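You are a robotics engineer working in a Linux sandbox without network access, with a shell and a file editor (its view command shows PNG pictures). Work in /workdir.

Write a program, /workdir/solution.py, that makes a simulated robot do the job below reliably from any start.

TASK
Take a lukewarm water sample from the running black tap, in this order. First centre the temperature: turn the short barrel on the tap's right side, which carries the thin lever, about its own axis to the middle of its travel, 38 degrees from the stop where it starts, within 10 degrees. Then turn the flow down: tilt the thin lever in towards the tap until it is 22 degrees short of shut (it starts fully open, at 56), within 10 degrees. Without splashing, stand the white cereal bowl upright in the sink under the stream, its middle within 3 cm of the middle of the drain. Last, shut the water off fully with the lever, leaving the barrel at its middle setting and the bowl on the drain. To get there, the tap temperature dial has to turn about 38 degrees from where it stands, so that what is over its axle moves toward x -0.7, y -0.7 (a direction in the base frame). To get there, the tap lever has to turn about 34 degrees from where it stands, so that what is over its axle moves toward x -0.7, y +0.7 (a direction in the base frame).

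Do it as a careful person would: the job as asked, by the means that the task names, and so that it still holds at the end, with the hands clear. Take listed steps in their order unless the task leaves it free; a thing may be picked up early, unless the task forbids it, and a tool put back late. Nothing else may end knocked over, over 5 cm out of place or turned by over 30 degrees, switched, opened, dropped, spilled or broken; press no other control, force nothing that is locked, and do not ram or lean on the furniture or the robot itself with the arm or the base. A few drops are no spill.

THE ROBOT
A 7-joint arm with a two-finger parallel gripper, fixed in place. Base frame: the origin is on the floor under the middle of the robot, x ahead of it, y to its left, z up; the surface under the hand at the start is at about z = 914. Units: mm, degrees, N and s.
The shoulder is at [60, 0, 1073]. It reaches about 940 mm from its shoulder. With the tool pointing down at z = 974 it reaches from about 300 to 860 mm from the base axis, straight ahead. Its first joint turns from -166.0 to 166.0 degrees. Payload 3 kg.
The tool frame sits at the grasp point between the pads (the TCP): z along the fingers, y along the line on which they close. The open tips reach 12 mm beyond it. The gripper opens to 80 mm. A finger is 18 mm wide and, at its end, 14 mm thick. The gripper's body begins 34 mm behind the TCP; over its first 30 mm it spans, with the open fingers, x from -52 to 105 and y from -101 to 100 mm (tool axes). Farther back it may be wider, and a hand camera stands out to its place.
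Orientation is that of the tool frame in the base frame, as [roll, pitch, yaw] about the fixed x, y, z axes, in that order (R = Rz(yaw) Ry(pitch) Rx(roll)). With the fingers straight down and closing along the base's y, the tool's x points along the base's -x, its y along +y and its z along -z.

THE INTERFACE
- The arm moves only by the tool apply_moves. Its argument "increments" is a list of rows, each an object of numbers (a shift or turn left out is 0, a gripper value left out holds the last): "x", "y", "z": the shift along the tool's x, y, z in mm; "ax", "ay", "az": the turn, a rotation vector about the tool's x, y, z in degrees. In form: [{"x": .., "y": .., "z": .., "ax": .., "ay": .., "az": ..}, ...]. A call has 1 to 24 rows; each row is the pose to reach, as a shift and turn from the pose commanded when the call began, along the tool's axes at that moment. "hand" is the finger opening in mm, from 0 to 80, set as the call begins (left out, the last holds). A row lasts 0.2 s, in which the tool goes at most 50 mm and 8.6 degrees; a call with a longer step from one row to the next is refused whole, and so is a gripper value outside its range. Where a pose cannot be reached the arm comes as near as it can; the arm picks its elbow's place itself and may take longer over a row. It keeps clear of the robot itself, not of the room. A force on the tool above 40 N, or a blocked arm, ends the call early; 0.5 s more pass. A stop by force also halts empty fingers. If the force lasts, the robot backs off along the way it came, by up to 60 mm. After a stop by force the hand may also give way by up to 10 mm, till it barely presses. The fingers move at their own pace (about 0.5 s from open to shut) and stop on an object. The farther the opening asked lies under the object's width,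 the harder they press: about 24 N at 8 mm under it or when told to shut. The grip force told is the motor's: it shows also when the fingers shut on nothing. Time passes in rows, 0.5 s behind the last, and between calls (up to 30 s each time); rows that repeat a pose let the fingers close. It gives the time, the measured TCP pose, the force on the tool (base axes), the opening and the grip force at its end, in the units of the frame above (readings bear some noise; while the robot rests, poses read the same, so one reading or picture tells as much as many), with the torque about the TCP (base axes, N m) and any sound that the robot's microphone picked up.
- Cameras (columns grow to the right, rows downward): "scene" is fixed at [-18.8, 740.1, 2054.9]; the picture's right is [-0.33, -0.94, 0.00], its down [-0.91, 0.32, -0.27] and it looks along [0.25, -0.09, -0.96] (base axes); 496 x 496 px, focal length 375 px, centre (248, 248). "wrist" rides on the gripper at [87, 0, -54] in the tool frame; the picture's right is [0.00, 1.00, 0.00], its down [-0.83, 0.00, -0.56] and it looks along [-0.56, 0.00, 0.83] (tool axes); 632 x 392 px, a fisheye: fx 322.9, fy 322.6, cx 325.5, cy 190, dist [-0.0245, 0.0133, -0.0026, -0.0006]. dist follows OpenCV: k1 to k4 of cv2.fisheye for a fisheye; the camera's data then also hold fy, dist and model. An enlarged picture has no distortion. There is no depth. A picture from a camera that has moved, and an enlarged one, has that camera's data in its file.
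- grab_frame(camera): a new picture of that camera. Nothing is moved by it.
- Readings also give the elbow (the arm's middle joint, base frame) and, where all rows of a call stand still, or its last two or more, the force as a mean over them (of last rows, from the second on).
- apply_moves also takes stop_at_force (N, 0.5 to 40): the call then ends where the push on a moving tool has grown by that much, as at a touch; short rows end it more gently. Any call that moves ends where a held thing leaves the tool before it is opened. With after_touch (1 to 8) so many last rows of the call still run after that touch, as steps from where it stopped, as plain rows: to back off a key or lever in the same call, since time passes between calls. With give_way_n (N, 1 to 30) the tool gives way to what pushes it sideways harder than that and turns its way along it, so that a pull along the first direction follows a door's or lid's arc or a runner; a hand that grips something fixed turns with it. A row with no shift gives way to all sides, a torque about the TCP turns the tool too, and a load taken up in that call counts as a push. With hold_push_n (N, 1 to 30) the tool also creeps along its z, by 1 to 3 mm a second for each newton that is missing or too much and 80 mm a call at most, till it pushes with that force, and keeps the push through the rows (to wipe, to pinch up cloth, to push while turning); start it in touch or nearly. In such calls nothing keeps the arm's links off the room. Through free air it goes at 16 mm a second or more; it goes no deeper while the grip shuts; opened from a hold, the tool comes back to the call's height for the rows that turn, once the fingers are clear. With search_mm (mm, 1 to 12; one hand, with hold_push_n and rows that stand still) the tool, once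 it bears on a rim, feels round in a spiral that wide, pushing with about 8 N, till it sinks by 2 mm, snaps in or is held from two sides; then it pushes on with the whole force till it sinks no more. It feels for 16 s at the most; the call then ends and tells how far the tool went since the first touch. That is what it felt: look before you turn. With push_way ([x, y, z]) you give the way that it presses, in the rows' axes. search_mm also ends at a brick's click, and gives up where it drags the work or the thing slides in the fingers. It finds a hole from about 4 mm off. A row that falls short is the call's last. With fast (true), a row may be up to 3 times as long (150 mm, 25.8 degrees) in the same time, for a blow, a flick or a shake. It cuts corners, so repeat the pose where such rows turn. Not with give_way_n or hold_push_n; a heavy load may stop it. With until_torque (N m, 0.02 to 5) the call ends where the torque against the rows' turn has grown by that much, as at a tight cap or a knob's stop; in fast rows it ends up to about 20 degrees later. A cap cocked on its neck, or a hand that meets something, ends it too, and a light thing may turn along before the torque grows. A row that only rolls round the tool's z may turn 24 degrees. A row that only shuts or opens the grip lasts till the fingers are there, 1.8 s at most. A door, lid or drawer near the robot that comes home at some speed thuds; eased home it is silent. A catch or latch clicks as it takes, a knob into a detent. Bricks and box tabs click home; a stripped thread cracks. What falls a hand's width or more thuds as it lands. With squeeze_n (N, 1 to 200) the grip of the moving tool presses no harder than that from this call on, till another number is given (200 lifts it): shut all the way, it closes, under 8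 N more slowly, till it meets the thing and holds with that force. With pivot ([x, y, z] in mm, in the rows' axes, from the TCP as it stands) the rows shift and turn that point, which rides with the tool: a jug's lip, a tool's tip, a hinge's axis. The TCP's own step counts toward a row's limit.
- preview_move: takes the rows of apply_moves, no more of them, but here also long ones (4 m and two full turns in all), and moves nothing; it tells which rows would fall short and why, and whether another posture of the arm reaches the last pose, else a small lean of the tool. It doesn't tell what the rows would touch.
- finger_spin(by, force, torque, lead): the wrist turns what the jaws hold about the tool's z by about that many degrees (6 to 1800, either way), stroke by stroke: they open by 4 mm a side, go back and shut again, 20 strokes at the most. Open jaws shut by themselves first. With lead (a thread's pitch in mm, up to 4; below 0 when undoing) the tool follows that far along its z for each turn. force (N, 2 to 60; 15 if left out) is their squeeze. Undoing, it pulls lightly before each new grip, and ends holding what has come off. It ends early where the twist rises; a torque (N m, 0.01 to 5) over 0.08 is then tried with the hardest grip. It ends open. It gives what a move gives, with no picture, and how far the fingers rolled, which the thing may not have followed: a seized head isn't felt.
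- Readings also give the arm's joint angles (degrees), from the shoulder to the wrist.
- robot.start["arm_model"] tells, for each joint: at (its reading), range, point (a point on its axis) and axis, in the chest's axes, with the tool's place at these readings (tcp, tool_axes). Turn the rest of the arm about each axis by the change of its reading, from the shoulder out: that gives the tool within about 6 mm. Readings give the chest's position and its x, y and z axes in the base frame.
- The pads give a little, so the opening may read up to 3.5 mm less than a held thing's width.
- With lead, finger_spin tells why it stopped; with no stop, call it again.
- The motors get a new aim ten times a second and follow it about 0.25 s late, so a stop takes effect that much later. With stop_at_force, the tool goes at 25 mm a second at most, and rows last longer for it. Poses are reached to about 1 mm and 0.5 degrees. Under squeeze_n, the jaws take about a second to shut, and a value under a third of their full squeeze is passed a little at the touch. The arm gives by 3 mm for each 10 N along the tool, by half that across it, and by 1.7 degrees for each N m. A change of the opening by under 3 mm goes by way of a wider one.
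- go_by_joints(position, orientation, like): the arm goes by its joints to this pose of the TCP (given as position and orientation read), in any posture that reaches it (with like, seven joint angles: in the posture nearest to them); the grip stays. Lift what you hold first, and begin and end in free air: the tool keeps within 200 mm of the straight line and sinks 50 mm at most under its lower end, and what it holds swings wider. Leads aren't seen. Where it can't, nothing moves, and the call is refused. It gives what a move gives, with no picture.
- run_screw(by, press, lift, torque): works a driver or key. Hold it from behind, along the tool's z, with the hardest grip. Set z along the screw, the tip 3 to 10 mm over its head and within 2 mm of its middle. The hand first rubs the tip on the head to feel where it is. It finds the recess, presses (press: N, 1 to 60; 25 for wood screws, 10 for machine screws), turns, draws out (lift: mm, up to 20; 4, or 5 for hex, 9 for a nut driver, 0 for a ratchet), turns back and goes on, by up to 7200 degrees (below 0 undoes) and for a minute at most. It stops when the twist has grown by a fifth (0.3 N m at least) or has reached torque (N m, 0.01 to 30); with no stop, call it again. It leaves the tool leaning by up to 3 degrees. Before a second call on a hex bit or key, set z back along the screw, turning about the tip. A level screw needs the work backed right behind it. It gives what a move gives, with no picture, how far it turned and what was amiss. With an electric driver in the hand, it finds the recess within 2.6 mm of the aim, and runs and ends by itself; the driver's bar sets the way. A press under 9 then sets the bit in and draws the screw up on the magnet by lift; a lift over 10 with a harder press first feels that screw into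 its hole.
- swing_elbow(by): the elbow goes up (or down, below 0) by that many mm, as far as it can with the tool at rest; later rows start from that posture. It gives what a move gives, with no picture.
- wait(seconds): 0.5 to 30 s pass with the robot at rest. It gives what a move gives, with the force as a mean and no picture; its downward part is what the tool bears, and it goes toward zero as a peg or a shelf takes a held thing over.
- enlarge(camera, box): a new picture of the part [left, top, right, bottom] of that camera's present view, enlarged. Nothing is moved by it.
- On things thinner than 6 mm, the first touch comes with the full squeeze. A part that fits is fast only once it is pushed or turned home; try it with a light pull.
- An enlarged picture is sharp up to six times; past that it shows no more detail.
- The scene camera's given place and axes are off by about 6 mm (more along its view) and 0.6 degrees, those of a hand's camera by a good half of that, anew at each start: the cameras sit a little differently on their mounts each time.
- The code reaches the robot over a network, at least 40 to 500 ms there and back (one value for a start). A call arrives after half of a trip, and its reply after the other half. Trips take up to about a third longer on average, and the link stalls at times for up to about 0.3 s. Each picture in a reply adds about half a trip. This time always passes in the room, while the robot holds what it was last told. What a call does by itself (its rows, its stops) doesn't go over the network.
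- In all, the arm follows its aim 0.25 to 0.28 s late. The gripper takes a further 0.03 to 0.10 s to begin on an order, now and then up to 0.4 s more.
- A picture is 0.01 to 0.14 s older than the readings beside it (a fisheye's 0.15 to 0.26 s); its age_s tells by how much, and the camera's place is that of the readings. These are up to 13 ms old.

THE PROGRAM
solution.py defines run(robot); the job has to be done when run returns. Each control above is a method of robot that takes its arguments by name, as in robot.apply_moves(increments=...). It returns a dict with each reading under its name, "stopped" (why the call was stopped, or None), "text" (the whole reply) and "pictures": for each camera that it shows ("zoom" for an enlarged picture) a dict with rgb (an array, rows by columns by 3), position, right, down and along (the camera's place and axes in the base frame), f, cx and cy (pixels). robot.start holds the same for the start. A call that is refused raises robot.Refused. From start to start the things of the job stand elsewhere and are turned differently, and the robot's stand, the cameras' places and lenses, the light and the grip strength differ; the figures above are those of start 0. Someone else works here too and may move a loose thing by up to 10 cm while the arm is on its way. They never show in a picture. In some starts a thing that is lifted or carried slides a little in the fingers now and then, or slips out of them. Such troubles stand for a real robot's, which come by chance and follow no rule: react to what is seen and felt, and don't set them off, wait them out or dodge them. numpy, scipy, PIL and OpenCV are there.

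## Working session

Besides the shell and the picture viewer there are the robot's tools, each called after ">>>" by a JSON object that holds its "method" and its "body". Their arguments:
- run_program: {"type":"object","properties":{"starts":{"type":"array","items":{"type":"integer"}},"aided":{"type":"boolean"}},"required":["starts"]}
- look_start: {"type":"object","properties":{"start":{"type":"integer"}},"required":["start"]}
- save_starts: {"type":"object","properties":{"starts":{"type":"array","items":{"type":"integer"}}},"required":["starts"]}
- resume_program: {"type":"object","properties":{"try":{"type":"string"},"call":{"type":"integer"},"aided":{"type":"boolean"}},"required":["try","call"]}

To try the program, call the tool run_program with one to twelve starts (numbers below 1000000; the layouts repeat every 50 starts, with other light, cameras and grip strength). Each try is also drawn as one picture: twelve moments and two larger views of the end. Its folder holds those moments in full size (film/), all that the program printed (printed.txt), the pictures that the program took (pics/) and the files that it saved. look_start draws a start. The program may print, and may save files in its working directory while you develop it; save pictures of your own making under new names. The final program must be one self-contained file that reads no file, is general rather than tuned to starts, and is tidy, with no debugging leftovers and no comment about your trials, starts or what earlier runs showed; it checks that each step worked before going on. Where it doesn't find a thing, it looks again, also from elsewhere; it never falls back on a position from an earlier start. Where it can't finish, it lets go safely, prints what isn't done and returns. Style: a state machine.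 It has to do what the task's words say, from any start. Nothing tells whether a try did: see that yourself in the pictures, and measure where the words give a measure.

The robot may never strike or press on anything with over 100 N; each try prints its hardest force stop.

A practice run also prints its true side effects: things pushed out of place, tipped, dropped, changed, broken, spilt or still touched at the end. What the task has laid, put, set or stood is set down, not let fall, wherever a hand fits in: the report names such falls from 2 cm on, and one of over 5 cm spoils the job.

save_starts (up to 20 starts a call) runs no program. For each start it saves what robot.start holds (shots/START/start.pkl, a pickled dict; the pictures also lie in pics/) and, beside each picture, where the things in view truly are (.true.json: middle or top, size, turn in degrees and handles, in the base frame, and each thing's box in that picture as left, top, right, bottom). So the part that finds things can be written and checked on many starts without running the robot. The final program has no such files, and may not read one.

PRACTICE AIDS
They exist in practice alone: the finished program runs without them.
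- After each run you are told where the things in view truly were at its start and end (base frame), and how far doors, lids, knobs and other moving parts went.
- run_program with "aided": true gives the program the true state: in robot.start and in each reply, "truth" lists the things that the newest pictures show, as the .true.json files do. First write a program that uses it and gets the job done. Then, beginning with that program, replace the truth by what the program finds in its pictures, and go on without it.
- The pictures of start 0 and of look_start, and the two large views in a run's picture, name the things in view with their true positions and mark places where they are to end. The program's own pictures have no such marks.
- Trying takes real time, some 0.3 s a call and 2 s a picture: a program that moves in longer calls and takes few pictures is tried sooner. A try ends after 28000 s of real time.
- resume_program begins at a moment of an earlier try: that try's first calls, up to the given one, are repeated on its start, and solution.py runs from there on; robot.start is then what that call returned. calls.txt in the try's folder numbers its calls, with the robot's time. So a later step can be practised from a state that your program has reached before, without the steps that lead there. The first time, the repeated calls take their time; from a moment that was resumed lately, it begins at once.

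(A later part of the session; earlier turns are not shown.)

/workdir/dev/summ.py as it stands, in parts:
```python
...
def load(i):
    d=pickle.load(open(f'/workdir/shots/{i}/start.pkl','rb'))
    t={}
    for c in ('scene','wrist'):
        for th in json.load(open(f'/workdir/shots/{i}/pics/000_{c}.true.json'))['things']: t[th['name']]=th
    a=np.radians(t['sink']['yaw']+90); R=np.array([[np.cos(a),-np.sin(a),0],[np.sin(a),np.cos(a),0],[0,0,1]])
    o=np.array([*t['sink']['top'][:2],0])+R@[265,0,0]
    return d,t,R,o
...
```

>>> {"method": "run_program", "body": {"starts": [3,12,20,0,2,10,7,31], "aided": true}}

```text
start 3: the program ran to its end; ended at 168 s after 83 calls; force stops 0; side effects: none; picture: runs/025_start3/film.png
truly, at the start (base frame, mm): tap temperature dial middle [805.0, 435.0, 975.0], turned to 0.0 degrees (shut 0.0, open 75.0); tap lever middle [805.0, 405.0, 1003.0], turned to 56.0 degrees (shut 0.0, open 56.0); cereal bowl middle [538.0, -136.0, 948.0], turned -7.0 degrees; sink top [540.0, 500.0, 695.0], turned -90.0 degrees; sprayer trigger middle [781.0, 181.0, 1032.0], slid to -0.0 (shut 0.0, open 5.0); flip lid middle [686.0, -32.0, 1085.0], turned to 112.0 degrees (shut 0.0, open 125.0); side sprayer middle [817.0, 189.0, 999.0], turned -90.0 degrees; dish soap bottle middle [670.0, -32.0, 992.0], turned -90.0 degrees
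truly, at the end (base frame, mm): tap temperature dial middle [805.0, 435.0, 975.0], turned to 37.5 degrees (shut 0.0, open 75.0); tap lever middle [779.0, 433.0, 1009.0], turned to 0.0 degrees (shut 0.0, open 56.0); cereal bowl middle [641.0, 499.0, 719.0], turned 20.0 degrees; sink top [540.0, 500.0, 695.0], turned -90.0 degrees; sprayer trigger middle [781.0, 181.0, 1032.0], slid to -0.0 (shut 0.0, open 5.0); side sprayer middle [817.0, 189.0, 999.0], turned -90.0 degrees; flip lid middle [686.0, -32.0, 1085.0], turned to 112.0 degrees (shut 0.0, open 125.0); dish soap bottle middle [670.0, -32.0, 992.0], turned -90.0 degrees; hand-written notice middle [880.0, 479.0, 1157.0], turned -90.0 degrees
truly, parts that move: tap temperature dial turns from 0 (shut) to 75 (open) degrees: 0 at the start, 0 to 38.4 on the way, 37.5 at the end; tap lever turns from 0 (shut) to 56 (open) degrees: 56 at the start, -0 to 56 on the way, 0 at the end; sprayer trigger slides from 0 (shut) to 5 (open) mm: -0 at the start, -0 to -0 on the way, -0 at the end; flip lid turns from 0 (shut) to 125 (open) degrees: 112 at the start, 112 to 112 on the way, 112 at the end; soap pump slides from 0 (shut) to 14 (open) mm: -0 at the start, -0 to -0 on the way, -0 at the end; sash window slides from 0 (shut) to 380 (open) mm: -0 at the start, -0 to -0 on the way, -0 at the end
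FAULT: dropping at -247 -288 939
carry_bowl Trouble: the held thing left the tool
shut_off Done.

start 12: the program ran to its end; ended at 199 s after 101 calls; force stops 1, the hardest at 40 N; side effects: none; picture: runs/025_start12/film.png
truly, at the start (base frame, mm): tap temperature dial middle [755.0, 585.0, 975.0], turned to 0.0 degrees (shut 0.0, open 75.0); tap lever middle [755.0, 555.0, 1003.0], turned to 56.0 degrees (shut 0.0, open 56.0); cereal bowl middle [512.0, 97.0, 948.0], turned 96.0 degrees; sink top [490.0, 650.0, 695.0], turned -90.0 degrees
truly, at the end (base frame, mm): tap temperature dial middle [755.0, 585.0, 975.0], turned to 37.6 degrees (shut 0.0, open 75.0); tap lever middle [729.0, 583.0, 1009.0], turned to 0.0 degrees (shut 0.0, open 56.0); cereal bowl middle [592.0, 648.0, 719.0], turned 170.0 degrees; sink top [490.0, 650.0, 695.0], turned -90.0 degrees; sprayer trigger middle [731.0, 331.0, 1032.0], slid to -0.0 (shut 0.0, open 5.0); side sprayer middle [767.0, 339.0, 999.0], turned -90.0 degrees; hand-written notice middle [830.0, 629.0, 1157.0], turned -90.0 degrees
truly, parts that move: tap temperature dial turns from 0 (shut) to 75 (open) degrees: 0 at the start, 0 to 38.8 on the way, 37.6 at the end; tap lever turns from 0 (shut) to 56 (open) degrees: 56 at the start, -0 to 56 on the way, 0 at the end; sprayer trigger slides from 0 (shut) to 5 (open) mm: -0 at the start, -0 to -0 on the way, -0 at the end; soap pump slides from 0 (shut) to 14 (open) mm: -0 at the start, -0 to -0 on the way, -0 at the end; sash window slides from 0 (shut) to 380 (open) mm: -0 at the start, -0 to -0 on the way, -0 at the end; flip lid turns from 0 (shut) to 125 (open) degrees: 112 at the start, 112 to 112 on the way,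 112 at the end
FAULT: dropping at -227 -246 892
carry_bowl Trouble: the held thing left the tool
reach_bowl Trouble: stopped in row 20: the force on the tool passed its limit at 40 N (the readings are from after the s
reach_bowl Trouble: stopped in row 2: the arm was blocked; the commanded pose is now the measured one
shut_off Done.

start 20: the program ran to its end; ended at 208 s after 98 calls; force stops 0; side effects: none; picture: runs/025_start20/film.png
truly, at the start (base frame, mm): tap temperature dial middle [755.0, 485.0, 975.0], turned to 0.0 degrees (shut 0.0, open 75.0); tap lever middle [755.0, 455.0, 1003.0], turned to 56.0 degrees (shut 0.0, open 56.0); cereal bowl middle [491.0, 53.0, 948.0], turned -83.0 degrees; sink top [490.0, 550.0, 695.0], turned -90.0 degrees; flip lid middle [698.0, -50.0, 1085.0], turned to 112.0 degrees (shut 0.0, open 125.0); dish soap bottle middle [682.0, -50.0, 992.0], turned -90.0 degrees; sprayer trigger middle [731.0, 231.0, 1032.0], slid to -0.0 (shut 0.0, open 5.0)
truly, at the end (base frame, mm): tap temperature dial middle [755.0, 485.0, 975.0], turned to 38.6 degrees (shut 0.0, open 75.0); tap lever middle [728.0, 483.0, 1009.0], turned to 0.0 degrees (shut 0.0, open 56.0); cereal bowl middle [592.0, 549.0, 719.0], turned 8.0 degrees; sink top [490.0, 550.0, 695.0], turned -90.0 degrees; sprayer trigger middle [731.0, 231.0, 1032.0], slid to -0.0 (shut 0.0, open 5.0); side sprayer middle [768.0, 239.0, 999.0], turned -90.0 degrees; hand-written notice middle [830.0, 528.0, 1157.0], turned -90.0 degrees; flip lid middle [698.0, -50.0, 1085.0], turned to 112.0 degrees (shut 0.0, open 125.0); dish soap bottle middle [682.0, -50.0, 992.0], turned -90.0 degrees
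truly, parts that move: tap temperature dial turns from 0 (shut) to 75 (open) degrees: 0 at the start, 0 to 41 on the way, 38.6 at the end; tap lever turns from 0 (shut) to 56 (open) degrees: 56 at the start, 0 to 56 on the way, 0 at the end; flip lid turns from 0 (shut) to 125 (open) degrees: 112 at the start, 112 to 112 on the way, 112 at the end; sprayer trigger slides from 0 (shut) to 5 (open) mm: -0 at the start, -0 to -0 on the way, -0 at the end; soap pump slides from 0 (shut) to 14 (open) mm: -0 at the start, -0 to -0 on the way, -0 at the end; sash window slides from 0 (shut) to 380 (open) mm: -0 at the start, -0 to -0 on the way, -0 at the end
FAULT: dropping at -227 -136 785
carry_bowl Trouble: the held thing left the tool
shut_off Done.

start 0: the program ran to its end; ended at 151 s after 84 calls; force stops 0; side effects: bowl was dropped, not set down; cereal bowl was let fall 7 cm into its place; picture: runs/025_start0/film.png
truly, at the start (base frame, mm): tap temperature dial middle [332.0, 877.0, 975.0], turned to 0.0 degrees (shut 0.0, open 75.0); tap lever middle [354.0, 855.0, 1003.0], turned to 56.0 degrees (shut 0.0, open 56.0); cereal bowl middle [535.0, 188.0, 948.0], turned -51.0 degrees; sink top [99.0, 735.0, 695.0], turned -45.0 degrees; flip lid middle [688.0, 441.0, 1085.0], turned to 112.0 degrees (shut 0.0, open 125.0); dish soap bottle middle [677.0, 429.0, 992.0], turned -45.0 degrees; arrow card middle [688.0, 493.0, 1402.0], turned -135.0 degrees
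truly, at the end (base frame, mm): tap temperature dial middle [332.0, 877.0, 975.0], turned to 37.9 degrees (shut 0.0, open 75.0); tap lever middle [324.0, 850.0, 1008.0], turned to 18.6 degrees (shut 0.0, open 56.0); cereal bowl middle [119.0, 740.0, 729.0], turned -51.0 degrees; foam soap bottle middle [131.0, 1088.0, 992.0], turned -45.0 degrees; soap pump middle [128.0, 1091.0, 1092.0], slid to -0.0 (shut 0.0, open 14.0); sink stopper middle [-203.0, 1094.0, 924.0], turned -45.0 degrees
truly, parts that move: tap temperature dial turns from 0 (shut) to 75 (open) degrees: 0 at the start, 0 to 38.1 on the way, 37.9 at the end; tap lever turns from 0 (shut) to 56 (open) degrees: 56 at the start, 18.6 to 56 on the way, 18.6 at the end; flip lid turns from 0 (shut) to 125 (open) degrees: 112 at the start, 112 to 112 on the way, 112 at the end; sprayer trigger slides from 0 (shut) to 5 (open) mm: -0 at the start, -0 to -0 on the way, -0 at the end; soap pump slides from 0 (shut) to 14 (open) mm: -0 at the start, -0 to -0 on the way, -0 at the end; sash window slides from 0 (shut) to 380 (open) mm: -0 at the start, -0 to -0 on the way, -0 at the end
FAULT: dropping at -233 -17 785
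carry_bowl Trouble: the held thing left the tool
pick_bowl Trouble: the arm fell short of its aim
pick_bowl Trouble: the arm fell short of its aim
pick_bowl Trouble: the arm fell short of its aim
pick_bowl Trouble: the arm fell short of its aim
pick_bowl Trouble: the arm fell short of its aim
pick_bowl Not done: stand the bowl on the drain; shut the water off

start 2: the program ran to its end; ended at 154 s after 84 calls; force stops 0; side effects: none; picture: runs/025_start2/film.png
truly, at the start (base frame, mm): tap temperature dial middle [705.0, 585.0, 975.0], turned to 0.0 degrees (shut 0.0, open 75.0); tap lever middle [705.0, 555.0, 1003.0], turned to 56.0 degrees (shut 0.0, open 56.0); cereal bowl middle [415.0, 115.0, 948.0], turned -95.0 degrees; sink top [440.0, 650.0, 695.0], turned -90.0 degrees; flip lid middle [648.0, 28.0, 1085.0], turned to 112.0 degrees (shut 0.0, open 125.0); sprayer trigger middle [681.0, 331.0, 1032.0], slid to -0.0 (shut 0.0, open 5.0); dish soap bottle middle [632.0, 28.0, 992.0], turned -90.0 degrees
truly, at the end (base frame, mm): tap temperature dial middle [705.0, 585.0, 975.0], turned to 37.7 degrees (shut 0.0, open 75.0); tap lever middle [679.0, 583.0, 1009.0], turned to 0.0 degrees (shut 0.0, open 56.0); cereal bowl middle [543.0, 649.0, 719.0], turned 105.0 degrees; sink top [440.0, 650.0, 695.0], turned -90.0 degrees; sprayer trigger middle [681.0, 331.0, 1032.0], slid to -0.0 (shut 0.0, open 5.0); side sprayer middle [718.0, 339.0, 999.0], turned -90.0 degrees; hand-written notice middle [780.0, 628.0, 1157.0], turned -90.0 degrees
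truly, parts that move: tap temperature dial turns from 0 (shut) to 75 (open) degrees: 0 at the start, 0 to 39.7 on the way, 37.7 at the end; tap lever turns from 0 (shut) to 56 (open) degrees: 56 at the start, -0 to 56 on the way, 0 at the end; flip lid turns from 0 (shut) to 125 (open) degrees: 112 at the start, 112 to 112 on the way, 112 at the end; sprayer trigger slides from 0 (shut) to 5 (open) mm: -0 at the start, -0 to -0 on the way, -0 at the end; soap pump slides from 0 (shut) to 14 (open) mm: -0 at the start, -0 to -0 on the way, -0 at the end; sash window slides from 0 (shut) to 380 (open) mm: -0 at the start, -0 to -0 on the way, -0 at the end
FAULT: dropping at -290 -379 948
carry_bowl Trouble: the held thing left the tool
shut_off Done.

start 10: the program ran to its end; ended at 129 s after 71 calls; force stops 3, the hardest at 58 N; side effects: cereal bowl was let fall 3 cm into its place; picture: runs/025_start10/film.png
truly, at the start (base frame, mm): tap temperature dial middle [473.0, 736.0, 975.0], turned to 0.0 degrees (shut 0.0, open 75.0); tap lever middle [495.0, 714.0, 1003.0], turned to 56.0 degrees (shut 0.0, open 56.0); cereal bowl middle [688.0, 213.0, 948.0], turned -53.0 degrees; sink top [240.0, 594.0, 695.0], turned -45.0 degrees; sprayer trigger middle [636.0, 539.0, 1032.0], slid to -0.0 (shut 0.0, open 5.0); side sprayer middle [656.0, 570.0, 999.0], turned -45.0 degrees; flip lid middle [743.0, 387.0, 1085.0], turned to 112.0 degrees (shut 0.0, open 125.0); dish soap bottle middle [731.0, 375.0, 992.0], turned -45.0 degrees
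truly, at the end (base frame, mm): tap temperature dial middle [473.0, 736.0, 975.0], turned to 38.8 degrees (shut 0.0, open 75.0); tap lever middle [466.0, 707.0, 1007.0], turned to 22.0 degrees (shut 0.0, open 56.0); cereal bowl middle [312.0, 671.0, 722.0], turned -70.0 degrees; sink top [240.0, 594.0, 695.0], turned -45.0 degrees; enamel mug middle [1096.0, 36.0, 954.0], turned -85.0 degrees; flip lid middle [743.0, 387.0, 1085.0], turned to 112.0 degrees (shut 0.0, open 125.0); arrow card middle [829.0, 352.0, 1402.0], turned -135.0 degrees; dish soap bottle middle [731.0, 375.0, 992.0], turned -45.0 degrees; vase middle [807.0, 436.0, 1442.0], turned -49.0 degrees
truly, parts that move: tap temperature dial turns from 0 (shut) to 75 (open) degrees: 0 at the start, 0 to 40.6 on the way, 38.8 at the end; tap lever turns from 0 (shut) to 56 (open) degrees: 56 at the start, 22 to 56 on the way, 22 at the end; sprayer trigger slides from 0 (shut) to 5 (open) mm: -0 at the start, -0 to -0 on the way, -0 at the end; flip lid turns from 0 (shut) to 125 (open) degrees: 112 at the start, 112 to 112 on the way, 112 at the end; soap pump slides from 0 (shut) to 14 (open) mm: -0 at the start, -0 to -0 on the way, -0 at the end; sash window slides from 0 (shut) to 380 (open) mm: -0 at the start, -0 to -0 on the way, -0 at the end
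FAULT: dropping at -164 1 727
set_bowl Trouble: the held thing left the tool
reach_bowl Trouble: the arm fell short of its aim
reach_bowl Trouble: the arm fell short of its aim
find_bowl Trouble: stopped in row 1: the force on the tool passed its limit at 40 N (the readings are from after the st
find_bowl Trouble: stopped in row 2: the force on the tool passed its limit at 40 N (the readings are from after the st
find_bowl Trouble: stopped in row 2: the force on the tool passed its limit at 58 N (the readings are from after the st
find_bowl Not done: stand the bowl on the drain; shut the water off

start 7: the program ran to its end; ended at 176 s after 99 calls; force stops 0; side effects: none; picture: runs/025_start7/film.png
truly, at the start (base frame, mm): tap temperature dial middle [855.0, 385.0, 975.0], turned to 0.0 degrees (shut 0.0, open 75.0); tap lever middle [855.0, 355.0, 1003.0], turned to 56.0 degrees (shut 0.0, open 56.0); cereal bowl middle [709.0, -183.0, 948.0], turned 98.0 degrees; sink top [590.0, 450.0, 695.0], turned -90.0 degrees
truly, at the end (base frame, mm): tap temperature dial middle [855.0, 385.0, 975.0], turned to 36.8 degrees (shut 0.0, open 75.0); tap lever middle [829.0, 383.0, 1009.0], turned to -0.0 degrees (shut 0.0, open 56.0); cereal bowl middle [693.0, 447.0, 719.0], turned 77.0 degrees; sink top [590.0, 450.0, 695.0], turned -90.0 degrees; sprayer trigger middle [831.0, 131.0, 1032.0], slid to -0.0 (shut 0.0, open 5.0); side sprayer middle [867.0, 139.0, 999.0], turned -90.0 degrees; hand-written notice middle [930.0, 429.0, 1157.0], turned -90.0 degrees; dish soap bottle middle [864.0, -82.0, 992.0], turned -90.0 degrees; flip lid middle [880.0, -82.0, 1085.0], turned to 112.0 degrees (shut 0.0, open 125.0)
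truly, parts that move: tap temperature dial turns from 0 (shut) to 75 (open) degrees: 0 at the start, 0 to 39 on the way, 36.8 at the end; tap lever turns from 0 (shut) to 56 (open) degrees: 56 at the start, -0 to 56 on the way, -0 at the end; sprayer trigger slides from 0 (shut) to 5 (open) mm: -0 at the start, -0 to -0 on the way, -0 at the end; soap pump slides from 0 (shut) to 14 (open) mm: -0 at the start, -0 to -0 on the way, -0 at the end; flip lid turns from 0 (shut) to 125 (open) degrees: 112 at the start, 112 to 112 on the way, 112 at the end; sash window slides from 0 (shut) to 380 (open) mm: -0 at the start, -0 to -0 on the way, -0 at the end
FAULT: dropping at -306 -447 950
carry_bowl Trouble: the held thing left the tool
shut_off Done.

start 31: the program ran to its end; ended at 195 s after 109 calls; force stops 0; side effects: none; picture: runs/025_start31/film.png
truly, at the start (base frame, mm): tap temperature dial middle [585.0, -755.0, 975.0], turned to 0.0 degrees (shut 0.0, open 75.0); tap lever middle [555.0, -755.0, 1003.0], turned to 56.0 degrees (shut 0.0, open 56.0); cereal bowl middle [176.0, -432.0, 948.0], turned -92.0 degrees; sink top [650.0, -490.0, 695.0], turned -180.0 degrees
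truly, at the end (base frame, mm): tap temperature dial middle [585.0, -755.0, 975.0], turned to 38.4 degrees (shut 0.0, open 75.0); tap lever middle [571.0, -730.0, 1007.0], turned to 20.9 degrees (shut 0.0, open 56.0); cereal bowl middle [646.0, -585.0, 721.0], turned -57.0 degrees; sink top [650.0, -490.0, 695.0], turned -180.0 degrees; sprayer trigger middle [331.0, -731.0, 1032.0], slid to -0.0 (shut 0.0, open 5.0); side sprayer middle [339.0, -767.0, 999.0], turned 180.0 degrees; flip lid middle [160.0, -698.0, 1085.0], turned to 112.0 degrees (shut 0.0, open 125.0); dish soap bottle middle [160.0, -682.0, 992.0], turned -180.0 degrees; hand-written notice middle [629.0, -830.0, 1157.0], turned -180.0 degrees
truly, parts that move: tap temperature dial turns from 0 (shut) to 75 (open) degrees: 0 at the start, 0 to 38.9 on the way, 38.4 at the end; tap lever turns from 0 (shut) to 56 (open) degrees: 56 at the start, 20.9 to 56 on the way, 20.9 at the end; flip lid turns from 0 (shut) to 125 (open) degrees: 112 at the start, 112 to 112 on the way, 112 at the end; sprayer trigger slides from 0 (shut) to 5 (open) mm: -0 at the start, -0 to -0 on the way, -0 at the end; soap pump slides from 0 (shut) to 14 (open) mm: -0 at the start, -0 to -0 on the way, -0 at the end; sash window slides from 0 (shut) to 380 (open) mm: -0 at the start, -0 to -0 on the way, -0 at the end
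FAULT: dropping at -220 -235 785
carry_bowl Trouble: the held thing left the tool
reach_bowl Trouble: the arm fell short of its aim
reach_bowl Trouble: the arm fell short of its aim
reach_bowl Not done: stand the bowl on the drain; shut the water off
```

```bash
cd /workdir; for s in 10 31; do echo == $s; sed -n '/held thing left/,$p' runs/025_start$s/log.txt | sed 's/array(//g; s/ T \[[^]]*\]//' | cut -c1-215 | head -62; done
```

```text
== 10
Trouble: the held thing left the tool
    mv t107.3 3 {'hand': 36} [-229.1   31.5  778. ] F [-0.   0.3  0.5] op 36.0 q [55, 49, 25, 96, -56, 48, 4]  
    mv t108.3 2 {} [-240.7   43.8  824.6] F [0.2 0.6 0.9] op 36.0 q [55, 44, 28, 98, -52, 51, 2]  
Step: find_bowl
    pic 17 scene TRUE [22.0, 38.8] ([-161.2,    2.5,  723.8]), 14) True
       fit_bowl (None, [0.36, 0.36, 0.49, 0.73])
       fit_bowl (None, [0.34, 0.34, 0.31, 0.33, 0.34, 0.2, 0.23, 0.27, 0.36, 0.37])
    joints t110.3 [-240.3   44.5  826.7] like [61, 41, 20, 99, -46, 48, 0] q [61, 41, 20, 99, -46, 48, -1] 
    mv t113.9 14 {} [-299.4 -250.4 1149.9] F [-0.6  0.1  0. ] op 36.0 q [42, -20, 6, 137, 20, 38, -35]  
    mv t116.5 10 {'hand': 80} [-300.9 -480.6 1230.3] F [ 0.2 -0.9 -0.2] op 79.7 q [23, -6, 2, 104, 0, 78, 0]  
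    pic 18 wrist TRUE [22.0, 38.8] ([-161.2,    2.5,  723.8]), 14) True
       fit_bowl (([ -49.9, -902.6,  948.2]), 'foot', [ -49.9, -902.8,  914.2]), 'lean', [0. , 0.4])), [0.39, 0.45, 0.64, 0.71])
Step: reach_bowl
    mv t121.2 21 {'hand': 40} [-162.9 -802.2 1140.1] F [-0.4  0.2 -0.4] op 39.7 q [6, 55, 3, 28, -2, 80, -100]  
Trouble: the arm fell short of its aim
    mv t122.4 3 {'hand': 39.7} [-162.8 -802.  1139.6] F [0.4 1.  0. ] op 39.7 q [6, 55, 3, 29, -2, 80, -100]  
    mv t123.4 2 {} [-169.1 -797.3 1164.5] F [-12.6   8.1 -14.2] op 39.7 q [6, 56, 3, 24, -2, 84, -100]  
Trouble: the arm fell short of its aim
Step: find_bowl
    mv t124.0 16 {} [-163.9 -802.3 1162.3] F [ 1.  -1.1 -0.8] op 39.7 q [6, 59, 3, 19, -2, 83, -101] stopped in row 1: the force on the tool passed its limit at 40 N (the readings are from after the stop); the comma
Trouble: stopped in row 1: the force on the tool passed its limit at 40 N (the readings are from after the stop); the commanded pose is now the measured one
    mv t125.2 3 {'hand': 39.7} [-164.1 -802.4 1163.1] F [-0.9 -0.8 -1.3] op 39.7 q [6, 58, 4, 20, -2, 83, -101]  
    mv t126.3 2 {} [-176.8 -794.  1166.4] F [-0.6  1.3 -2.2] op 39.7 q [6, 53, 3, 28, -2, 84, -100] stopped in row 2: the force on the tool passed its limit at 40 N (the readings are from after the stop); the comman
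Trouble: stopped in row 2: the force on the tool passed its limit at 40 N (the readings are from after the stop); the commanded pose is now the measured one
    mv t127.6 3 {'hand': 39.7} [-171.2 -799.9 1164.6] F [-12.6   7.3 -13. ] op 39.7 q [5, 53, 3, 28, -2, 82, -101]  
    mv t128.8 2 {} [-175.2 -799.5 1166. ] F [-14.2   8.1 -12.4] op 39.7 q [6, 57, 3, 20, -3, 86, -101] stopped in row 2: the force on the tool passed its limit at 58 N (the readings are from after the stop); the com
Trouble: stopped in row 2: the force on the tool passed its limit at 58 N (the readings are from after the stop); the commanded pose is now the measured one
Not done: stand the bowl on the drain; shut the water off
== 31
Trouble: the held thing left the tool
    mv t95.8 3 {'hand': 36} [-285.6 -215.3  833.5] F [ 0.5 -0.2  0.6] op 35.8 q [-45, 30, -3, 116, -31, 36, -7]  
    mv t96.9 2 {} [-297.9 -206.   879.4] F [ 0.  -1.  -0.5] op 35.8 q [-44, 24, -2, 117, -29, 41, -9]  
Step: find_bowl
    pic 15 scene TRUE [20.9, 38.4] ([-218.7, -234. ,  730.2]), 0) True
       fit_bowl (None, [0.3, 0.3, 0.19, 0.42])
       fit_bowl (([-439.3, -146.4,  730.1]), 'foot', [-429.2, -166.3,  704.4]), 'lean', [-17. ,  33.5])), [0.43, 0.43, 0.48, 0.29, 0.34, 0.4, 0.46, 0.62, 0.4, 0.34])
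Step: reach_bowl
    mv t101.8 15 {'hand': 40} [-417.6 -100.2  882.1] F [-0.3 -0.2  0.2] op 40.0 q [-30, 33, -5, 97, 3, 69, 65]  
    pic 16 wrist TRUE [20.9, 38.4] ([-218.7, -234. ,  730.2]), 0) True
       fit_bowl (None, [0.29, 0.4, 0.18, 0.15, 0.37, 0.41, 0.34, 0.31, 0.28, 0.35])
Step: find_bowl
    joints t104.0 [-417.4  -98.9  881.4] like [-43, 34, 10, 97, -5, 70, 70] q [-41, 34, 8, 97, -4, 70, 70] 
    mv t109.4 24 {} [-299.6 -249.6 1148.9] F [-0.3  0.1 -0.9] op 40.0 q [-58, -11, 6, 129, -9, 35, 19]  
    mv t112.0 10 {'hand': 80} [-301.2 -481.3 1231.7] F [0.6 0.6 0.7] op 80.1 q [-72, -20, -2, 117, -4, 78, 37]  
    pic 17 wrist TRUE [20.9, 38.4] ([-218.7, -234. ,  730.2]), 0) True
       fit_bowl (None, [0.59, 0.59, 0.49, 0.39])
       fit_bowl (([-219.4, -231.9,  730.4]), 'foot', [-220.3, -232.3,  696.5]), 'lean', [1.5, 0.6])), [1.0])
Step: reach_bowl
    mv t114.8 9 {} [-300.6 -250.2 1149.5] F [ 0.  -0.1 -0.1] op 80.1 q [-60, -11, 8, 129, -8, 35, 18]  
    mv t119.0 18 {'hand': 40} [-283.6 -184.5  880.6] F [-1.1  0.2  0.1] op 40.0 q [-50, 32, 6, 102, -25, 58, 18]  
    pic 18 wrist TRUE [20.9, 38.4] ([-218.7, -234. ,  730.2]), 0) True
       fit_bowl (([-216.2, -236. ,  729. ]), 'foot', [-215.9, -235.8,  695. ]), 'lean', [-0.6, -0.3])), [0.82])
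Step: pick_bowl
    mv t120.9 5 {'hand': 40} [-274.  -172.9  797.2] F [ 1.   0.7 -0.2] op 40.0 q [-50, 42, 6, 98, -29, 51, 20]  
    pic 19 wrist TRUE [20.9, 38.4] ([-218.7, -234. ,  730.2]), 0) True
       fit_bowl (([-218.6, -234.6,  731.5]), 'foot', [-218.6, -235. ,  697.5]), 'lean', [-0.1,  0.6])), [0.89])
    mv t121.9 1 {} [-273.9 -175.1  785.3] F [0.7 0.3 0.6] op 40.0 q [-50, 44, 5, 97, -29, 52, 20]  
    mv t124.1 5 {'stop_at_force': 8} [-268.4 -187.2  747.7] F [ 0.4 -0.3 -0.2] op 40.0 q [-50, 48, 4, 96, -30, 48, 21]  
    mv t125.7 4 {'hand': 0, 'squeeze_n': 200} [-268.3 -187.2  747.4] F [0.6 0.5 0.2] op 11.9 q [-50, 48, 4, 96, -30, 48, 21]  
    mv t127.3 5 {} [-267.1 -186.9  777.1] F [-0.3  0.7 -3.1] op 11.9 q [-50, 44, 4, 98, -29, 50, 19]  
    pic 20 wrist TRUE [20.9, 38.4] ([-216.7, -235. ,  759.2]), 1) True
       fit_bowl (([-215.8, -236.6,  759.5]), 'foot', [-215.8, -236.7,  725.5]), 'lean', [-0. ,  0.2])), [0.9])
Step: carry_bowl
    mv t129.5 7 {} [-287.5 -217.7  837.5] F [ 0.4  0.1 -3.5] op 11.9 q [-54, 29, 6, 116, -38, 39, -3]  
    pic 21 wrist TRUE [20.9, 38.4] ([-219.7, -235. ,  819.2]), 1) True
       fit_bowl (([-219.2, -236.1,  820.2]), 'foot', [-219.7, -236.1,  786.2]), 'lean', [ 0.8, -0. ])), [0.96])
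    mv t132.7 12 {} [-305.9   10.9  834.6] F [-0.2  0.6 -3.9] op 11.9 q [-41, 54, 11, 73, -36, 56, -12]  
    pic 22 wrist TRUE [20.9, 38.4] ([-235.6,   10.9,  817.2]), 1) True
       fit_bowl (([-235. ,    9.6,  817.9]), 'foot', [-234.8,    9.7,  783.9]), 'lean', [-0.3, -0.2])), [0.86])
Step: set_bowl
    joints t134.2 [-305.5   10.4  835.1] like [-48, 56, 23, 72, -47, 60, -8] q [-49, 56, 24, 72, -48, 60, -7] 
    mv t136.4 8 {} [-234.4   -2.4  765.3] F [ 0.7  0.6 -4.5] op 12.0 q [-48, 72, 20, 52, -46, 61, -13]  
    pic 23 wrist TRUE [20.9, 38.4] ([-163.6,   -5.8,  747.2]), 1) True
       fit_bowl (([-164.1,   -7.3,  748. ]), 'foot', [-164.4,   -7.3,  714. ]), 'lean', [ 0.5, -0. ])), [0.78, 0.79, 0.77, 0.55, 0.55, 0.67, 0.67, 0.72, 0.34, 0.25, 0.45, 0.7, 0.38, 0.72, 0.72, 0.48, 0.55, 0.7, 0.71
    mv t139.7 3 {} [-233.6   -2.8  754.9] F [ 0.2 -0.3 -4.8] op 12.4 q [-48, 73, 20, 51, -46, 60, -13]  
    mv t140.8 9 {'stop_at_force': 4} [-233.5   -3.5  753.2] F [-0.7  0.1 -3.8] op 14.0 q [-48, 74, 19, 51, -46, 60, -13] stopped in row 3: the force on the tool changed by as much as was asked; the commanded pose no
    mv t141.8 2 {} [-230.2    0.   758.4] F [-3.1 -0.9 -1.9] op 14.3 q [-47, 75, 19, 47, -45, 62, -14]  
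    mv t142.9 9 {'stop_at_force': 4} [-231.6    1.4  755.3] F [-1.9  0.7 -3. ] op 14.0 q [-47, 75, 19, 48, -46, 61, -13] stopped in row 3: the force on the tool changed by as much as was asked; the commanded pose no
    mv t143.9 2 {} [-237.2   -2.9  755.5] F [ 2.7 -0.6 -2.1] op 14.0 q [-48, 72, 19, 52, -46, 60, -13]  
    mv t144.9 8 {'stop_at_force': 4} [-237.4   -2.8  755.4] F [ 1.   0.1 -3. ] op 13.9 q [-47, 72, 19, 52, -46, 60, -13] stopped in row 2: the force on the tool changed by as much as was asked; the commanded pose no
    mv t145.9 2 {} [-236.1    2.9  756.3] F [-2.1 -2.5 -2.3] op 14.1 q [-47, 74, 19, 49, -45, 61, -14]  
    mv t146.9 9 {'stop_at_force': 4} [-235.8    2.8  755.8] F [-0.7  0.3 -2.7] op 14.0 q [-46, 75, 19, 48, -45, 62, -14] stopped in row 2: the force on the tool changed by as much as was asked; the commanded pose no
    mv t147.9 2 {} [-234.    -5.3  756.3] F [-1.1  2.1 -3.9] op 14.0 q [-48, 72, 19, 54, -46, 59, -13]  
    mv t148.8 9 {'stop_at_force': 4} [-233.5   -5.7  755.6] F [-1.3  2.6 -3.9] op 13.9 q [-48, 72, 19, 54, -45, 59, -13] stopped in row 2: the force on the tool changed by as much as was asked; the commanded pose no
    mv t149.8 2 {} [-233.4   -3.5  755.5] F [-0.3  1.  -3.2] op 13.9 q [-47, 73, 18, 51, -45, 60, -13]  
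    mv t150.9 9 {'stop_at_force': 4} [-233.7   -2.   754. ] F [-1.7  0.5 -3.2] op 13.8 q [-47, 74, 18, 50, -45, 61, -13] stopped in row 3: the force on the tool changed by as much as was asked; the commanded pose no
    mv t152.3 3 {'hand': 36} [-232.8   -2.3  754.2] F [-0.5  1.1  0. ] op 35.8 q [-47, 74, 18, 50, -45, 61, -13]  
    mv t153.3 2 {} [-248.6    6.1  799.5] F [-0.1  0.1 -0.9] op 35.8 q [-46, 67, 19, 56, -44, 62, -12]  
Step: check_bowl
    mv t154.9 5 {} [-298.2   -9.1  873. ] F [-0.1  0.5 -0.1] op 35.8 q [-50, 49, 22, 78, -43, 59, -10]  
    pic 24 wrist TRUE [20.9, 38.4] ([-171.6,   -7.8,  722.2]), 15) True
```

```bash
cd /workdir; for s in 12 0; do echo == $s; sed -n '/held thing left/,$p' runs/025_start$s/log.txt | sed 's/array(//g; s/ T \[[^]]*\]//' | cut -c1-215 | head -30; done
```

```text
== 12
Trouble: the held thing left the tool
    mv t102.4 3 {'hand': 36} [-295.7 -235.4  940.1] F [-0.5 -0.4  0.1] op 35.7 q [43, 14, 7, 123, -31, 44, -9]  
    mv t103.5 2 {} [-310.3 -227.7  987. ] F [-0.3  0.3 -0.6] op 35.7 q [44, 9, 8, 122, -28, 50, -11]  
Step: find_bowl
    pic 17 scene TRUE [21.7, 38.3] ([-227. , -242.9,  729.9]), 0) True
       fit_bowl (None, [0.58, 0.58, 0.57, 0.5])
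       fit_bowl (None, [0.4, 0.4, 0.53, 0.43, 0.48, 0.32, 0.41, 0.38, 0.42, 0.32])
    mv t107.6 11 {} [-299.6 -250.5 1149.7] F [-0.3  0.3  0. ] op 35.7 q [43, -12, 4, 129, -15, 38, 32]  
    mv t110.3 10 {'hand': 80} [-299.8 -480.2 1229.9] F [0.5 0.5 0.2] op 80.0 q [30, -26, -4, 122, -5, 80, 47]  
    pic 18 wrist TRUE [21.7, 38.3] ([-227. , -242.9,  729.9]), 0) True
       fit_bowl (([-134.7, -961.6,  948.2]), 'foot', [-134.8, -961.8,  914.2]), 'lean', [0.1, 0.3])), [0.46, 0.59, 0.6, 0.67])
Step: reach_bowl
    mv t115.8 21 {'hand': 40} [-202.8 -962.5 1140.4] F [0.7 0.1 0. ] op 39.8 q [46, -24, -72, 120, -29, 50, -101]  
    pic 19 wrist TRUE [21.7, 38.3] ([-227. , -242.9,  729.9]), 0) True
       fit_bowl (None, [0.42, 0.43, 0.41, 0.56])
Step: find_bowl
    mv t120.7 19 {} [-299.6 -250.2 1150.2] F [-0.2 -0.5  0.7] op 39.8 q [41, -12, 6, 129, -15, 38, 32]  
    mv t123.3 10 {'hand': 80} [-299.1 -479.4 1230.5] F [-0.   0.5  0.4] op 79.9 q [30, -25, -4, 122, -5, 80, 47]  
    pic 20 wrist TRUE [21.7, 38.3] ([-227. , -242.9,  729.9]), 0) True
       fit_bowl (([ -53.2, -900.5,  948.1]), 'foot', [ -53.3, -900.7,  914.1]), 'lean', [0. , 0.3])), [0.5, 0.47, 0.62, 0.66])
Step: reach_bowl
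    mv t128.7 21 {'hand': 40} [-128.3 -887.2 1140.4] F [-0.3 -1.   0.6] op 39.9 q [33, -1, -55, 115, -2, 47, -106] stopped in row 20: the force on the tool passed its limit at 40 N (the readings are from after the s
Trouble: stopped in row 20: the force on the tool passed its limit at 40 N (the readings are from after the stop); the commanded pose is now the measured one
    mv t129.9 3 {'hand': 39.9} [-128.1 -887.5 1140.5] F [-0.7 -0.   0.8] op 39.9 q [33, -1, -55, 115, -3, 47, -106]  
    mv t131.0 2 {} [-132.5 -886.7 1146.3] F [-0.7  0.1 -0.4] op 39.9 q [33, -2, -55, 115, -4, 49, -105] stopped in row 2: the arm was blocked; the commanded pose is now the measured one 
Trouble: stopped in row 2: the arm was blocked; the commanded pose is now the measured one
Step: find_bowl
    pic 21 scene TRUE [21.7, 38.3] ([-227. , -242.9,  729.9]), 0) True
       fit_bowl (None, [0.6, 0.6, 0.61, 0.54])
       fit_bowl (([-222.7, -237.3,  728.8]), 'foot', [-229.2, -238.7,  695.5]), 'lean', [11. ,  2.4])), [0.94])
== 0
Trouble: the held thing left the tool
    mv t107.2 3 {'hand': 36} [-305.4   -8.8  838.5] F [-0.3  0.7 -0.1] op 36.1 q [73, 46, 24, 90, -49, 52, -2]  
    mv t108.4 2 {} [-320.1    2.2  884. ] F [-0.6  0.2  0. ] op 36.1 q [73, 41, 26, 91, -47, 56, -3]  
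Step: find_bowl
    pic 18 scene TRUE [18.6, 37.9] ([-243.6,  -14.9,  728.7]), 0) True
       fit_bowl (None, [0.39, 0.39, 0.49, 0.46])
       fit_bowl (([-256.3,  -28.2,  729.8]), 'foot', [-261.3,  -29.2,  696.2]), 'lean', [8.4, 1.6])), [0.87])
Step: reach_bowl
    mv t111.8 11 {'hand': 40} [-286.4   34.4  878.7] F [-0.2  0.2 -0.2] op 40.2 q [87, 70, 18, 34, -28, 94, 33]  
    pic 19 wrist TRUE [18.6, 37.9] ([-243.6,  -14.9,  728.7]), 0) True
       fit_bowl (([-244.7,  -15.4,  730.5]), 'foot', [-244.4,  -15.3,  696.5]), 'lean', [-0.5, -0.2])), [0.87])
Step: pick_bowl
    mv t113.7 5 {'hand': 40} [-286.5   46.7  834.3] F [ 0.3  0.1 -0.7] op 40.2 q [92, 79, 13, 23, -26, 92, 26]  
Trouble: the arm fell short of its aim
    mv t114.9 3 {'hand': 40.2} [-286.3   46.8  835. ] F [-0.6 -0.   0.2] op 40.2 q [91, 78, 13, 26, -26, 91, 27]  
    mv t115.9 2 {} [-287.7   48.5  842.9] F [-0.3 -0.  -0.1] op 40.2 q [91, 77, 13, 26, -26, 92, 27]  
Trouble: the arm fell short of its aim
Step: find_bowl
    mv t120.1 16 {} [-300.3 -250.5 1149.2] F [ 0.6  0.4 -1.5] op 40.2 q [55, -12, 15, 130, 5, 34, -2]  
    mv t122.7 10 {'hand': 80} [-300.5 -480.4 1229.7] F [ 0.8  0.4 -0.2] op 80.1 q [39, -12, 8, 110, 0, 77, 22]  
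    pic 20 wrist TRUE [18.6, 37.9] ([-243.6,  -14.9,  728.7]), 0) True
       fit_bowl (None, [0.48, 0.59, 0.39, 0.52])
       fit_bowl (([-243.4,   -3.1,  729.1]), 'foot', [-248. ,   -5.4,  695.5]), 'lean', [7.7, 3.9])), [1.0])
Step: reach_bowl
    mv t125.8 9 {} [-300.6 -249.1 1149.6] F [-0.3 -0.4  0. ] op 80.1 q [56, -12, 14, 130, 4, 34, -2]  
    mv t130.0 18 {'hand': 40} [-285.6   48.2  882.4] F [ 0.1 -0.6  0.5] op 40.3 q [95, 72, 1, 30, -15, 92, 21]  
    pic 21 wrist TRUE [18.6, 37.9] ([-243.6,  -14.9,  728.7]), 0) True
       fit_bowl (([-240.3,  -19.6,  728.2]), 'foot', [-239.1,  -18.2,  694.3]), 'lean', [-2.1, -2.4])), [0.9])
Step: pick_bowl
    mv t131.9 5 {'hand': 40} [-280.5   50.5  801.8] F [ 0.7  1.  -0.5] op 40.3 q [94, 71, 1, 44, -16, 76, 23]  
```

```bash
cd /workdir; sed -n '/Step: check_bowl/,$p' runs/025_start31/log.txt | sed 's/array(//g; s/ T \[[^]]*\]//' | cut -c1-205 | head -64
```

```text
Step: check_bowl
    mv t154.9 5 {} [-298.2   -9.1  873. ] F [-0.1  0.5 -0.1] op 35.8 q [-50, 49, 22, 78, -43, 59, -10]  
    pic 24 wrist TRUE [20.9, 38.4] ([-171.6,   -7.8,  722.2]), 15) True
       fit_bowl (None, [0.6, 0.58, 0.54, 0.61, 0.53, 0.4, 0.47, 0.54])
Step: find_bowl
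    pic 25 scene TRUE [20.9, 38.4] ([-171.6,   -7.8,  722.2]), 15) True
       fit_bowl (None, [0.39, 0.39, 0.4, 0.42])
       fit_bowl (None, [0.32, 0.34, 0.59, 0.33, 0.3, 0.37, 0.46, 0.37, 0.34, 0.29])
    mv t160.2 14 {} [-299.4 -249.2 1148.5] F [0.3 0.9 0. ] op 35.8 q [-75, -12, 22, 129, -3, 35, 15]  
    mv t162.8 10 {'hand': 80} [-300.6 -479.9 1229.7] F [ 0.7 -0.3  0.6] op 80.2 q [-88, -20, 11, 117, 1, 78, 33]  
    pic 26 wrist TRUE [20.9, 38.4] ([-171.6,   -7.8,  722.2]), 15) True
       fit_bowl (None, [0.52, 0.52, 0.22, 0.52])
       fit_bowl (([-174.9,   -7.8,  726.6]), 'foot', [-183.8,   -7.8,  693.8]), 'lean', [14.9, -0.1])), [0.91])
Step: reach_bowl
    mv t165.7 9 {} [-299.5 -249.3 1149.5] F [ 0.1 -0.6 -0.2] op 80.2 q [-72, -12, 19, 129, -4, 35, 16]  
    mv t169.8 17 {'hand': 40} [-295.    24.4  881.7] F [ 0.1  0.4 -0.2] op 40.0 q [-41, 64, 18, 48, -35, 80, 7]  
    pic 27 wrist TRUE [20.9, 38.4] ([-171.6,   -7.8,  722.2]), 15) True
       fit_bowl (None, [0.17, 0.2, 0.27, 0.32, 0.27, 0.27, 0.29, 0.27, 0.16, 0.2])
Step: find_bowl
    pic 28 scene TRUE [20.9, 38.4] ([-171.6,   -7.8,  722.2]), 15) True
       fit_bowl (None, [0.32, 0.32, 0.42, 0.31])
       fit_bowl (([-400.9,  172.6,  726.7]), 'foot', [-395.4,  166.3,  693.8]), 'lean', [-9.3, 10.6])), [0.51, 0.51, 0.3, 0.32, 0.46, 0.52, 0.52, 0.6, 0.63, 0.58])
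Step: reach_bowl
    mv t172.5 13 {'hand': 40} [-300.7   37.4  881.9] F [ 0.  -0.1 -0.1] op 40.0 q [-36, 74, 18, 28, -35, 89, 7]  
Trouble: the arm fell short of its aim
    mv t173.7 3 {'hand': 40.0} [-300.6   37.5  882. ] F [-0.   0.5  0.1] op 40.0 q [-36, 74, 18, 28, -35, 89, 7]  
    mv t174.8 2 {} [-304.6   40.7  897.4] F [ 0.3 -0.1  0.5] op 40.0 q [-35, 74, 16, 26, -33, 90, 6]  
Trouble: the arm fell short of its aim
Step: find_bowl
    mv t178.9 15 {} [-300.6 -248.7 1150.4] F [0.1 0.2 0.7] op 40.0 q [-74, -12, 22, 129, -3, 35, 15]  
    mv t181.5 10 {'hand': 80} [-300.1 -479.7 1230.1] F [-0.4 -0.   0.1] op 80.0 q [-87, -19, 10, 117, 1, 78, 33]  
    pic 29 wrist TRUE [20.9, 38.4] ([-171.6,   -7.8,  722.2]), 15) True
       fit_bowl (None, [0.52, 0.52, 0.16, 0.52])
       fit_bowl (([-175.6,   -8.9,  727.7]), 'foot', [-184.6,   -8.8,  694.9]), 'lean', [15.2, -0.1])), [0.9])
Step: reach_bowl
    mv t184.5 9 {} [-299.6 -249.1 1150.3] F [-0.7 -0.5  0.8] op 80.0 q [-74, -12, 21, 129, -4, 35, 16]  
    mv t188.5 17 {'hand': 40} [-295.1   21.7  882.2] F [-0.5  0.1 -0.1] op 40.0 q [-42, 63, 21, 49, -37, 80, 8]  
    pic 30 wrist TRUE [20.9, 38.4] ([-171.6,   -7.8,  722.2]), 15) True
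       fit_bowl (None, [0.2, 0.22, 0.41, 0.26, 0.27, 0.23, 0.33, 0.24, 0.17, 0.19])
    mv t190.7 3 {'hand': 40.0} [-295.1   21.6  882.2] F [ 0.2  0.7 -0.4] op 40.0 q [-42, 63, 21, 49, -37, 80, 8]  
    mv t191.7 2 {} [-306.2   34.3  927.3] F [-0.2  0.6  0.1] op 40.0 q [-40, 63, 20, 42, -36, 86, 6]  
    mv t194.5 11 {} [-300.5 -249.6 1150. ] F [ 0.  -0.1 -0.4] op 40.0 q [-71, -12, 18, 129, -4, 35, 16]  
Not done: stand the bowl on the drain; shut the water off
```

```bash
cd /workdir; cat > dev/t28.py <<'EOF'
import re,glob,sys
num=lambda s:[float(x) for x in re.findall(r'-?\d+\.?\d*',s)]
for f in sorted(sum((glob.glob(f'runs/{p}*/log.txt') for p in sys.argv[1:]),[])):
    st='';o=[]
    for l in open(f):
        if l.startswith('Step'): st=l[6:].strip(); o+=['|']*(st=='set_bowl')
        if st=='set_bowl' and l.startswith('    mv') and "'hand'" not in l:
            t=num(l)[0]; F=num(l.split(' F ')[1])[2]; op=num(l.split(' op ')[1])[0]
            if op<20: o.append(f'{t:.0f}:{F}/{op}')
        if st=='set_bowl' and 'TRUE' in l: o.append('tilt'+str(num(l.split('TRUE')[1])[5]))
        if st=='set_bowl' and 'fit_bowl' in l: o.append(str(num(l.split('[')[-1])[:3]))
    print(f[5:-8],*o[:12])
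EOF
python3 dev/t28.py 020 021 022 025
```

```text
020_start56 | 118:-3.7/11.3 tilt0.0 [0.86] 120:-3.7/11.3 122:-3.4/11.1
020_start59 | 107:-4.1/11.9 tilt1.0 [0.89] 109:-4.4/11.9 111:-4.6/11.9
020_start62 | 110:-3.5/10.0 tilt0.0 [0.75, 0.72, 0.59] 112:-4.0/10.0 114:-3.4/10.0
020_start65 | 111:-3.7/10.8 tilt1.0 [0.83] 113:-4.6/10.7 115:-3.6/10.7
020_start66 | 99:-4.4/11.9 tilt0.0 [0.82] 100:-4.8/11.9 102:-3.7/11.9
020_start67 | 98:-3.5/11.5 tilt1.0 [0.89] 99:-4.7/11.5 101:-3.4/11.5
020_start69 | 144:-3.6/10.1 tilt1.0 [0.89] 145:-4.6/10.1 147:-2.9/10.1
020_start70 | 97:-3.6/11.4 tilt0.0 [0.78, 0.8, 0.61] 99:-3.3/11.5 101:-2.5/11.5
020_start75 | 180:-2.9/10.0 tilt0.0 [0.87] 181:-4.0/10.1 183:-6.0/10.1
020_start83 | 114:-4.4/10.4 tilt2.0 [0.92] 117:-4.6/10.4 119:-3.4/10.4
020_start84 | 124:-4.9/11.1 tilt2.0 [0.72, 0.73, 0.57] 126:-3.5/10.9 129:-3.5/10.9
020_start85 | 102:-3.9/11.7 tilt0.0 [0.87] 104:-4.0/11.5 106:-4.2/11.5
021_start104 | 100:-3.2/9.6 tilt3.0 [0.88] 102:-4.2/9.6 103:-4.0/9.5
021_start108 | 115:-3.0/11.4 tilt1.0 [0.9] 117:-3.2/11.8 119:-3.2/11.6
021_start113 | 109:-3.0/11.2 tilt1.0 [0.79, 0.79, 0.64] 111:-4.9/11.2 113:-2.8/11.2
021_start116 | 110:-4.8/10.0 tilt0.0 [0.88] 112:-3.7/10.1 114:-3.3/10.1
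021_start119 | 95:-4.3/10.4 tilt1.0 [0.95] 96:-3.7/10.4 98:-2.3/10.4
021_start121 | 113:-3.7/11.3 tilt1.0 [0.91] 115:-3.9/11.3 117:-3.2/11.4
021_start122 | 95:-3.8/10.2 tilt2.0 [0.97] 96:-4.6/10.2 98:-2.9/10.2
021_start123 | 104:-3.0/10.0 tilt1.0 [0.86] 105:-3.4/10.0 107:-5.2/10.0
021_start124 | 102:-4.7/11.6 tilt1.0 [0.86] 104:-4.2/11.6 106:-4.1/11.6
021_start125 | 101:-4.2/10.0 tilt1.0 [0.93] 102:-4.0/10.1 104:-3.9/10.1
021_start126 | 120:-4.0/10.4 tilt1.0 [0.78, 0.8, 0.54] 122:-5.6/10.4 125:-2.5/10.3
021_start128 | 102:-3.5/11.4 tilt1.0 [0.86] 103:-5.1/11.4 105:-3.0/11.3
022_start104
022_start108
022_start125
022_start66
025_start0
025_start10 | 102:-4.4/11.7
025_start12 | 162:-5.1/10.0 tilt0.0 [0.73, 0.78, 0.59] 166:-5.1/10.1 168:-6.3/10.4
025_start2 | 121:-4.4/11.8 tilt0.0 [0.82] 123:-4.0/11.6 124:-4.4/11.6
025_start20 | 170:-4.0/10.2 tilt1.0 [0.89] 172:-4.8/10.3 174:-4.4/10.3
025_start3 | 132:-3.5/9.7 tilt7.0 [0.73, 0.86] 134:-4.0/9.8 136:-3.6/9.8
025_start31 | 136:-4.5/12.0 tilt1.0 [0.78, 0.79, 0.77] 140:-4.8/12.4 141:-3.8/14.0 142:-1.9/14.3 143:-3.0/14.0 144:-2.1/14.0 145:-3.0/13.9 146:-2.3/14.1 147:-2.7/14.0
025_start7 | 143:-5.3/9.8 tilt1.0 [0.81] 144:-4.0/9.8 146:-5.0/9.8
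```

```bash
cd /workdir; cat dev/t13.py; cat > dev/t29.py <<'EOF'
import sys,pickle,cv2,numpy as np
ims=[pickle.load(open(f'runs/{a.split(":")[0]}/w{int(a.split(":")[1]):02d}.pkl','rb'))['rgb'] for a in sys.argv[1:]]
ims=[cv2.resize(i,(632,392)) if i.shape[0]!=392 else i for i in ims]
while len(ims)%2: ims.append(ims[0]*0)
cv2.imwrite('dev/a.jpg',np.vstack([np.hstack(ims[k:k+2]) for k in range(0,len(ims),2)])[...,::-1])
EOF
python3 dev/t29.py 025_start31:23 025_start31:24 025_start31:27 025_start31:26 025_start10:18 025_start12:18
```

```text
from t2 import *
def lv(run,n):
    p=pickle.load(open(f'runs/{run}/w{n:02d}.pkl','rb')); v=View(p,Frame(p['p'],p['R']) if 'dist' in p else None,p['opening'],p['mount']); v.p=p; v.sink=Frame(*p['sink']) if p['sink'] else None; return v
if __name__=='__main__':
  out=[]
  for run in ('017_start3','017_start5'):
    for n in (6,7,9,19):
        v=lv(run,n); l,sh=fit_lever(v,v.sink); P,px,nr=lever_outline(v,v.sink,l); c=v.project(v.sink.out([-20,-70,995])).astype(int)
        tr=[v.p['true'][k]['now'] for k in ('tap lever','tap temperature dial')]
        im=draw(v,np.vstack([px,tap_outline(v,v.sink,l)[1]]),k=4); im=np.clip(im*1.3,0,255).astype(np.uint8); out.append(im[4*(c[1]-60):4*(c[1]+60),4*(c[0]-60):4*(c[0]+60)]); print(l,tr)
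  mont(out,'dev/a.jpg',4)
```

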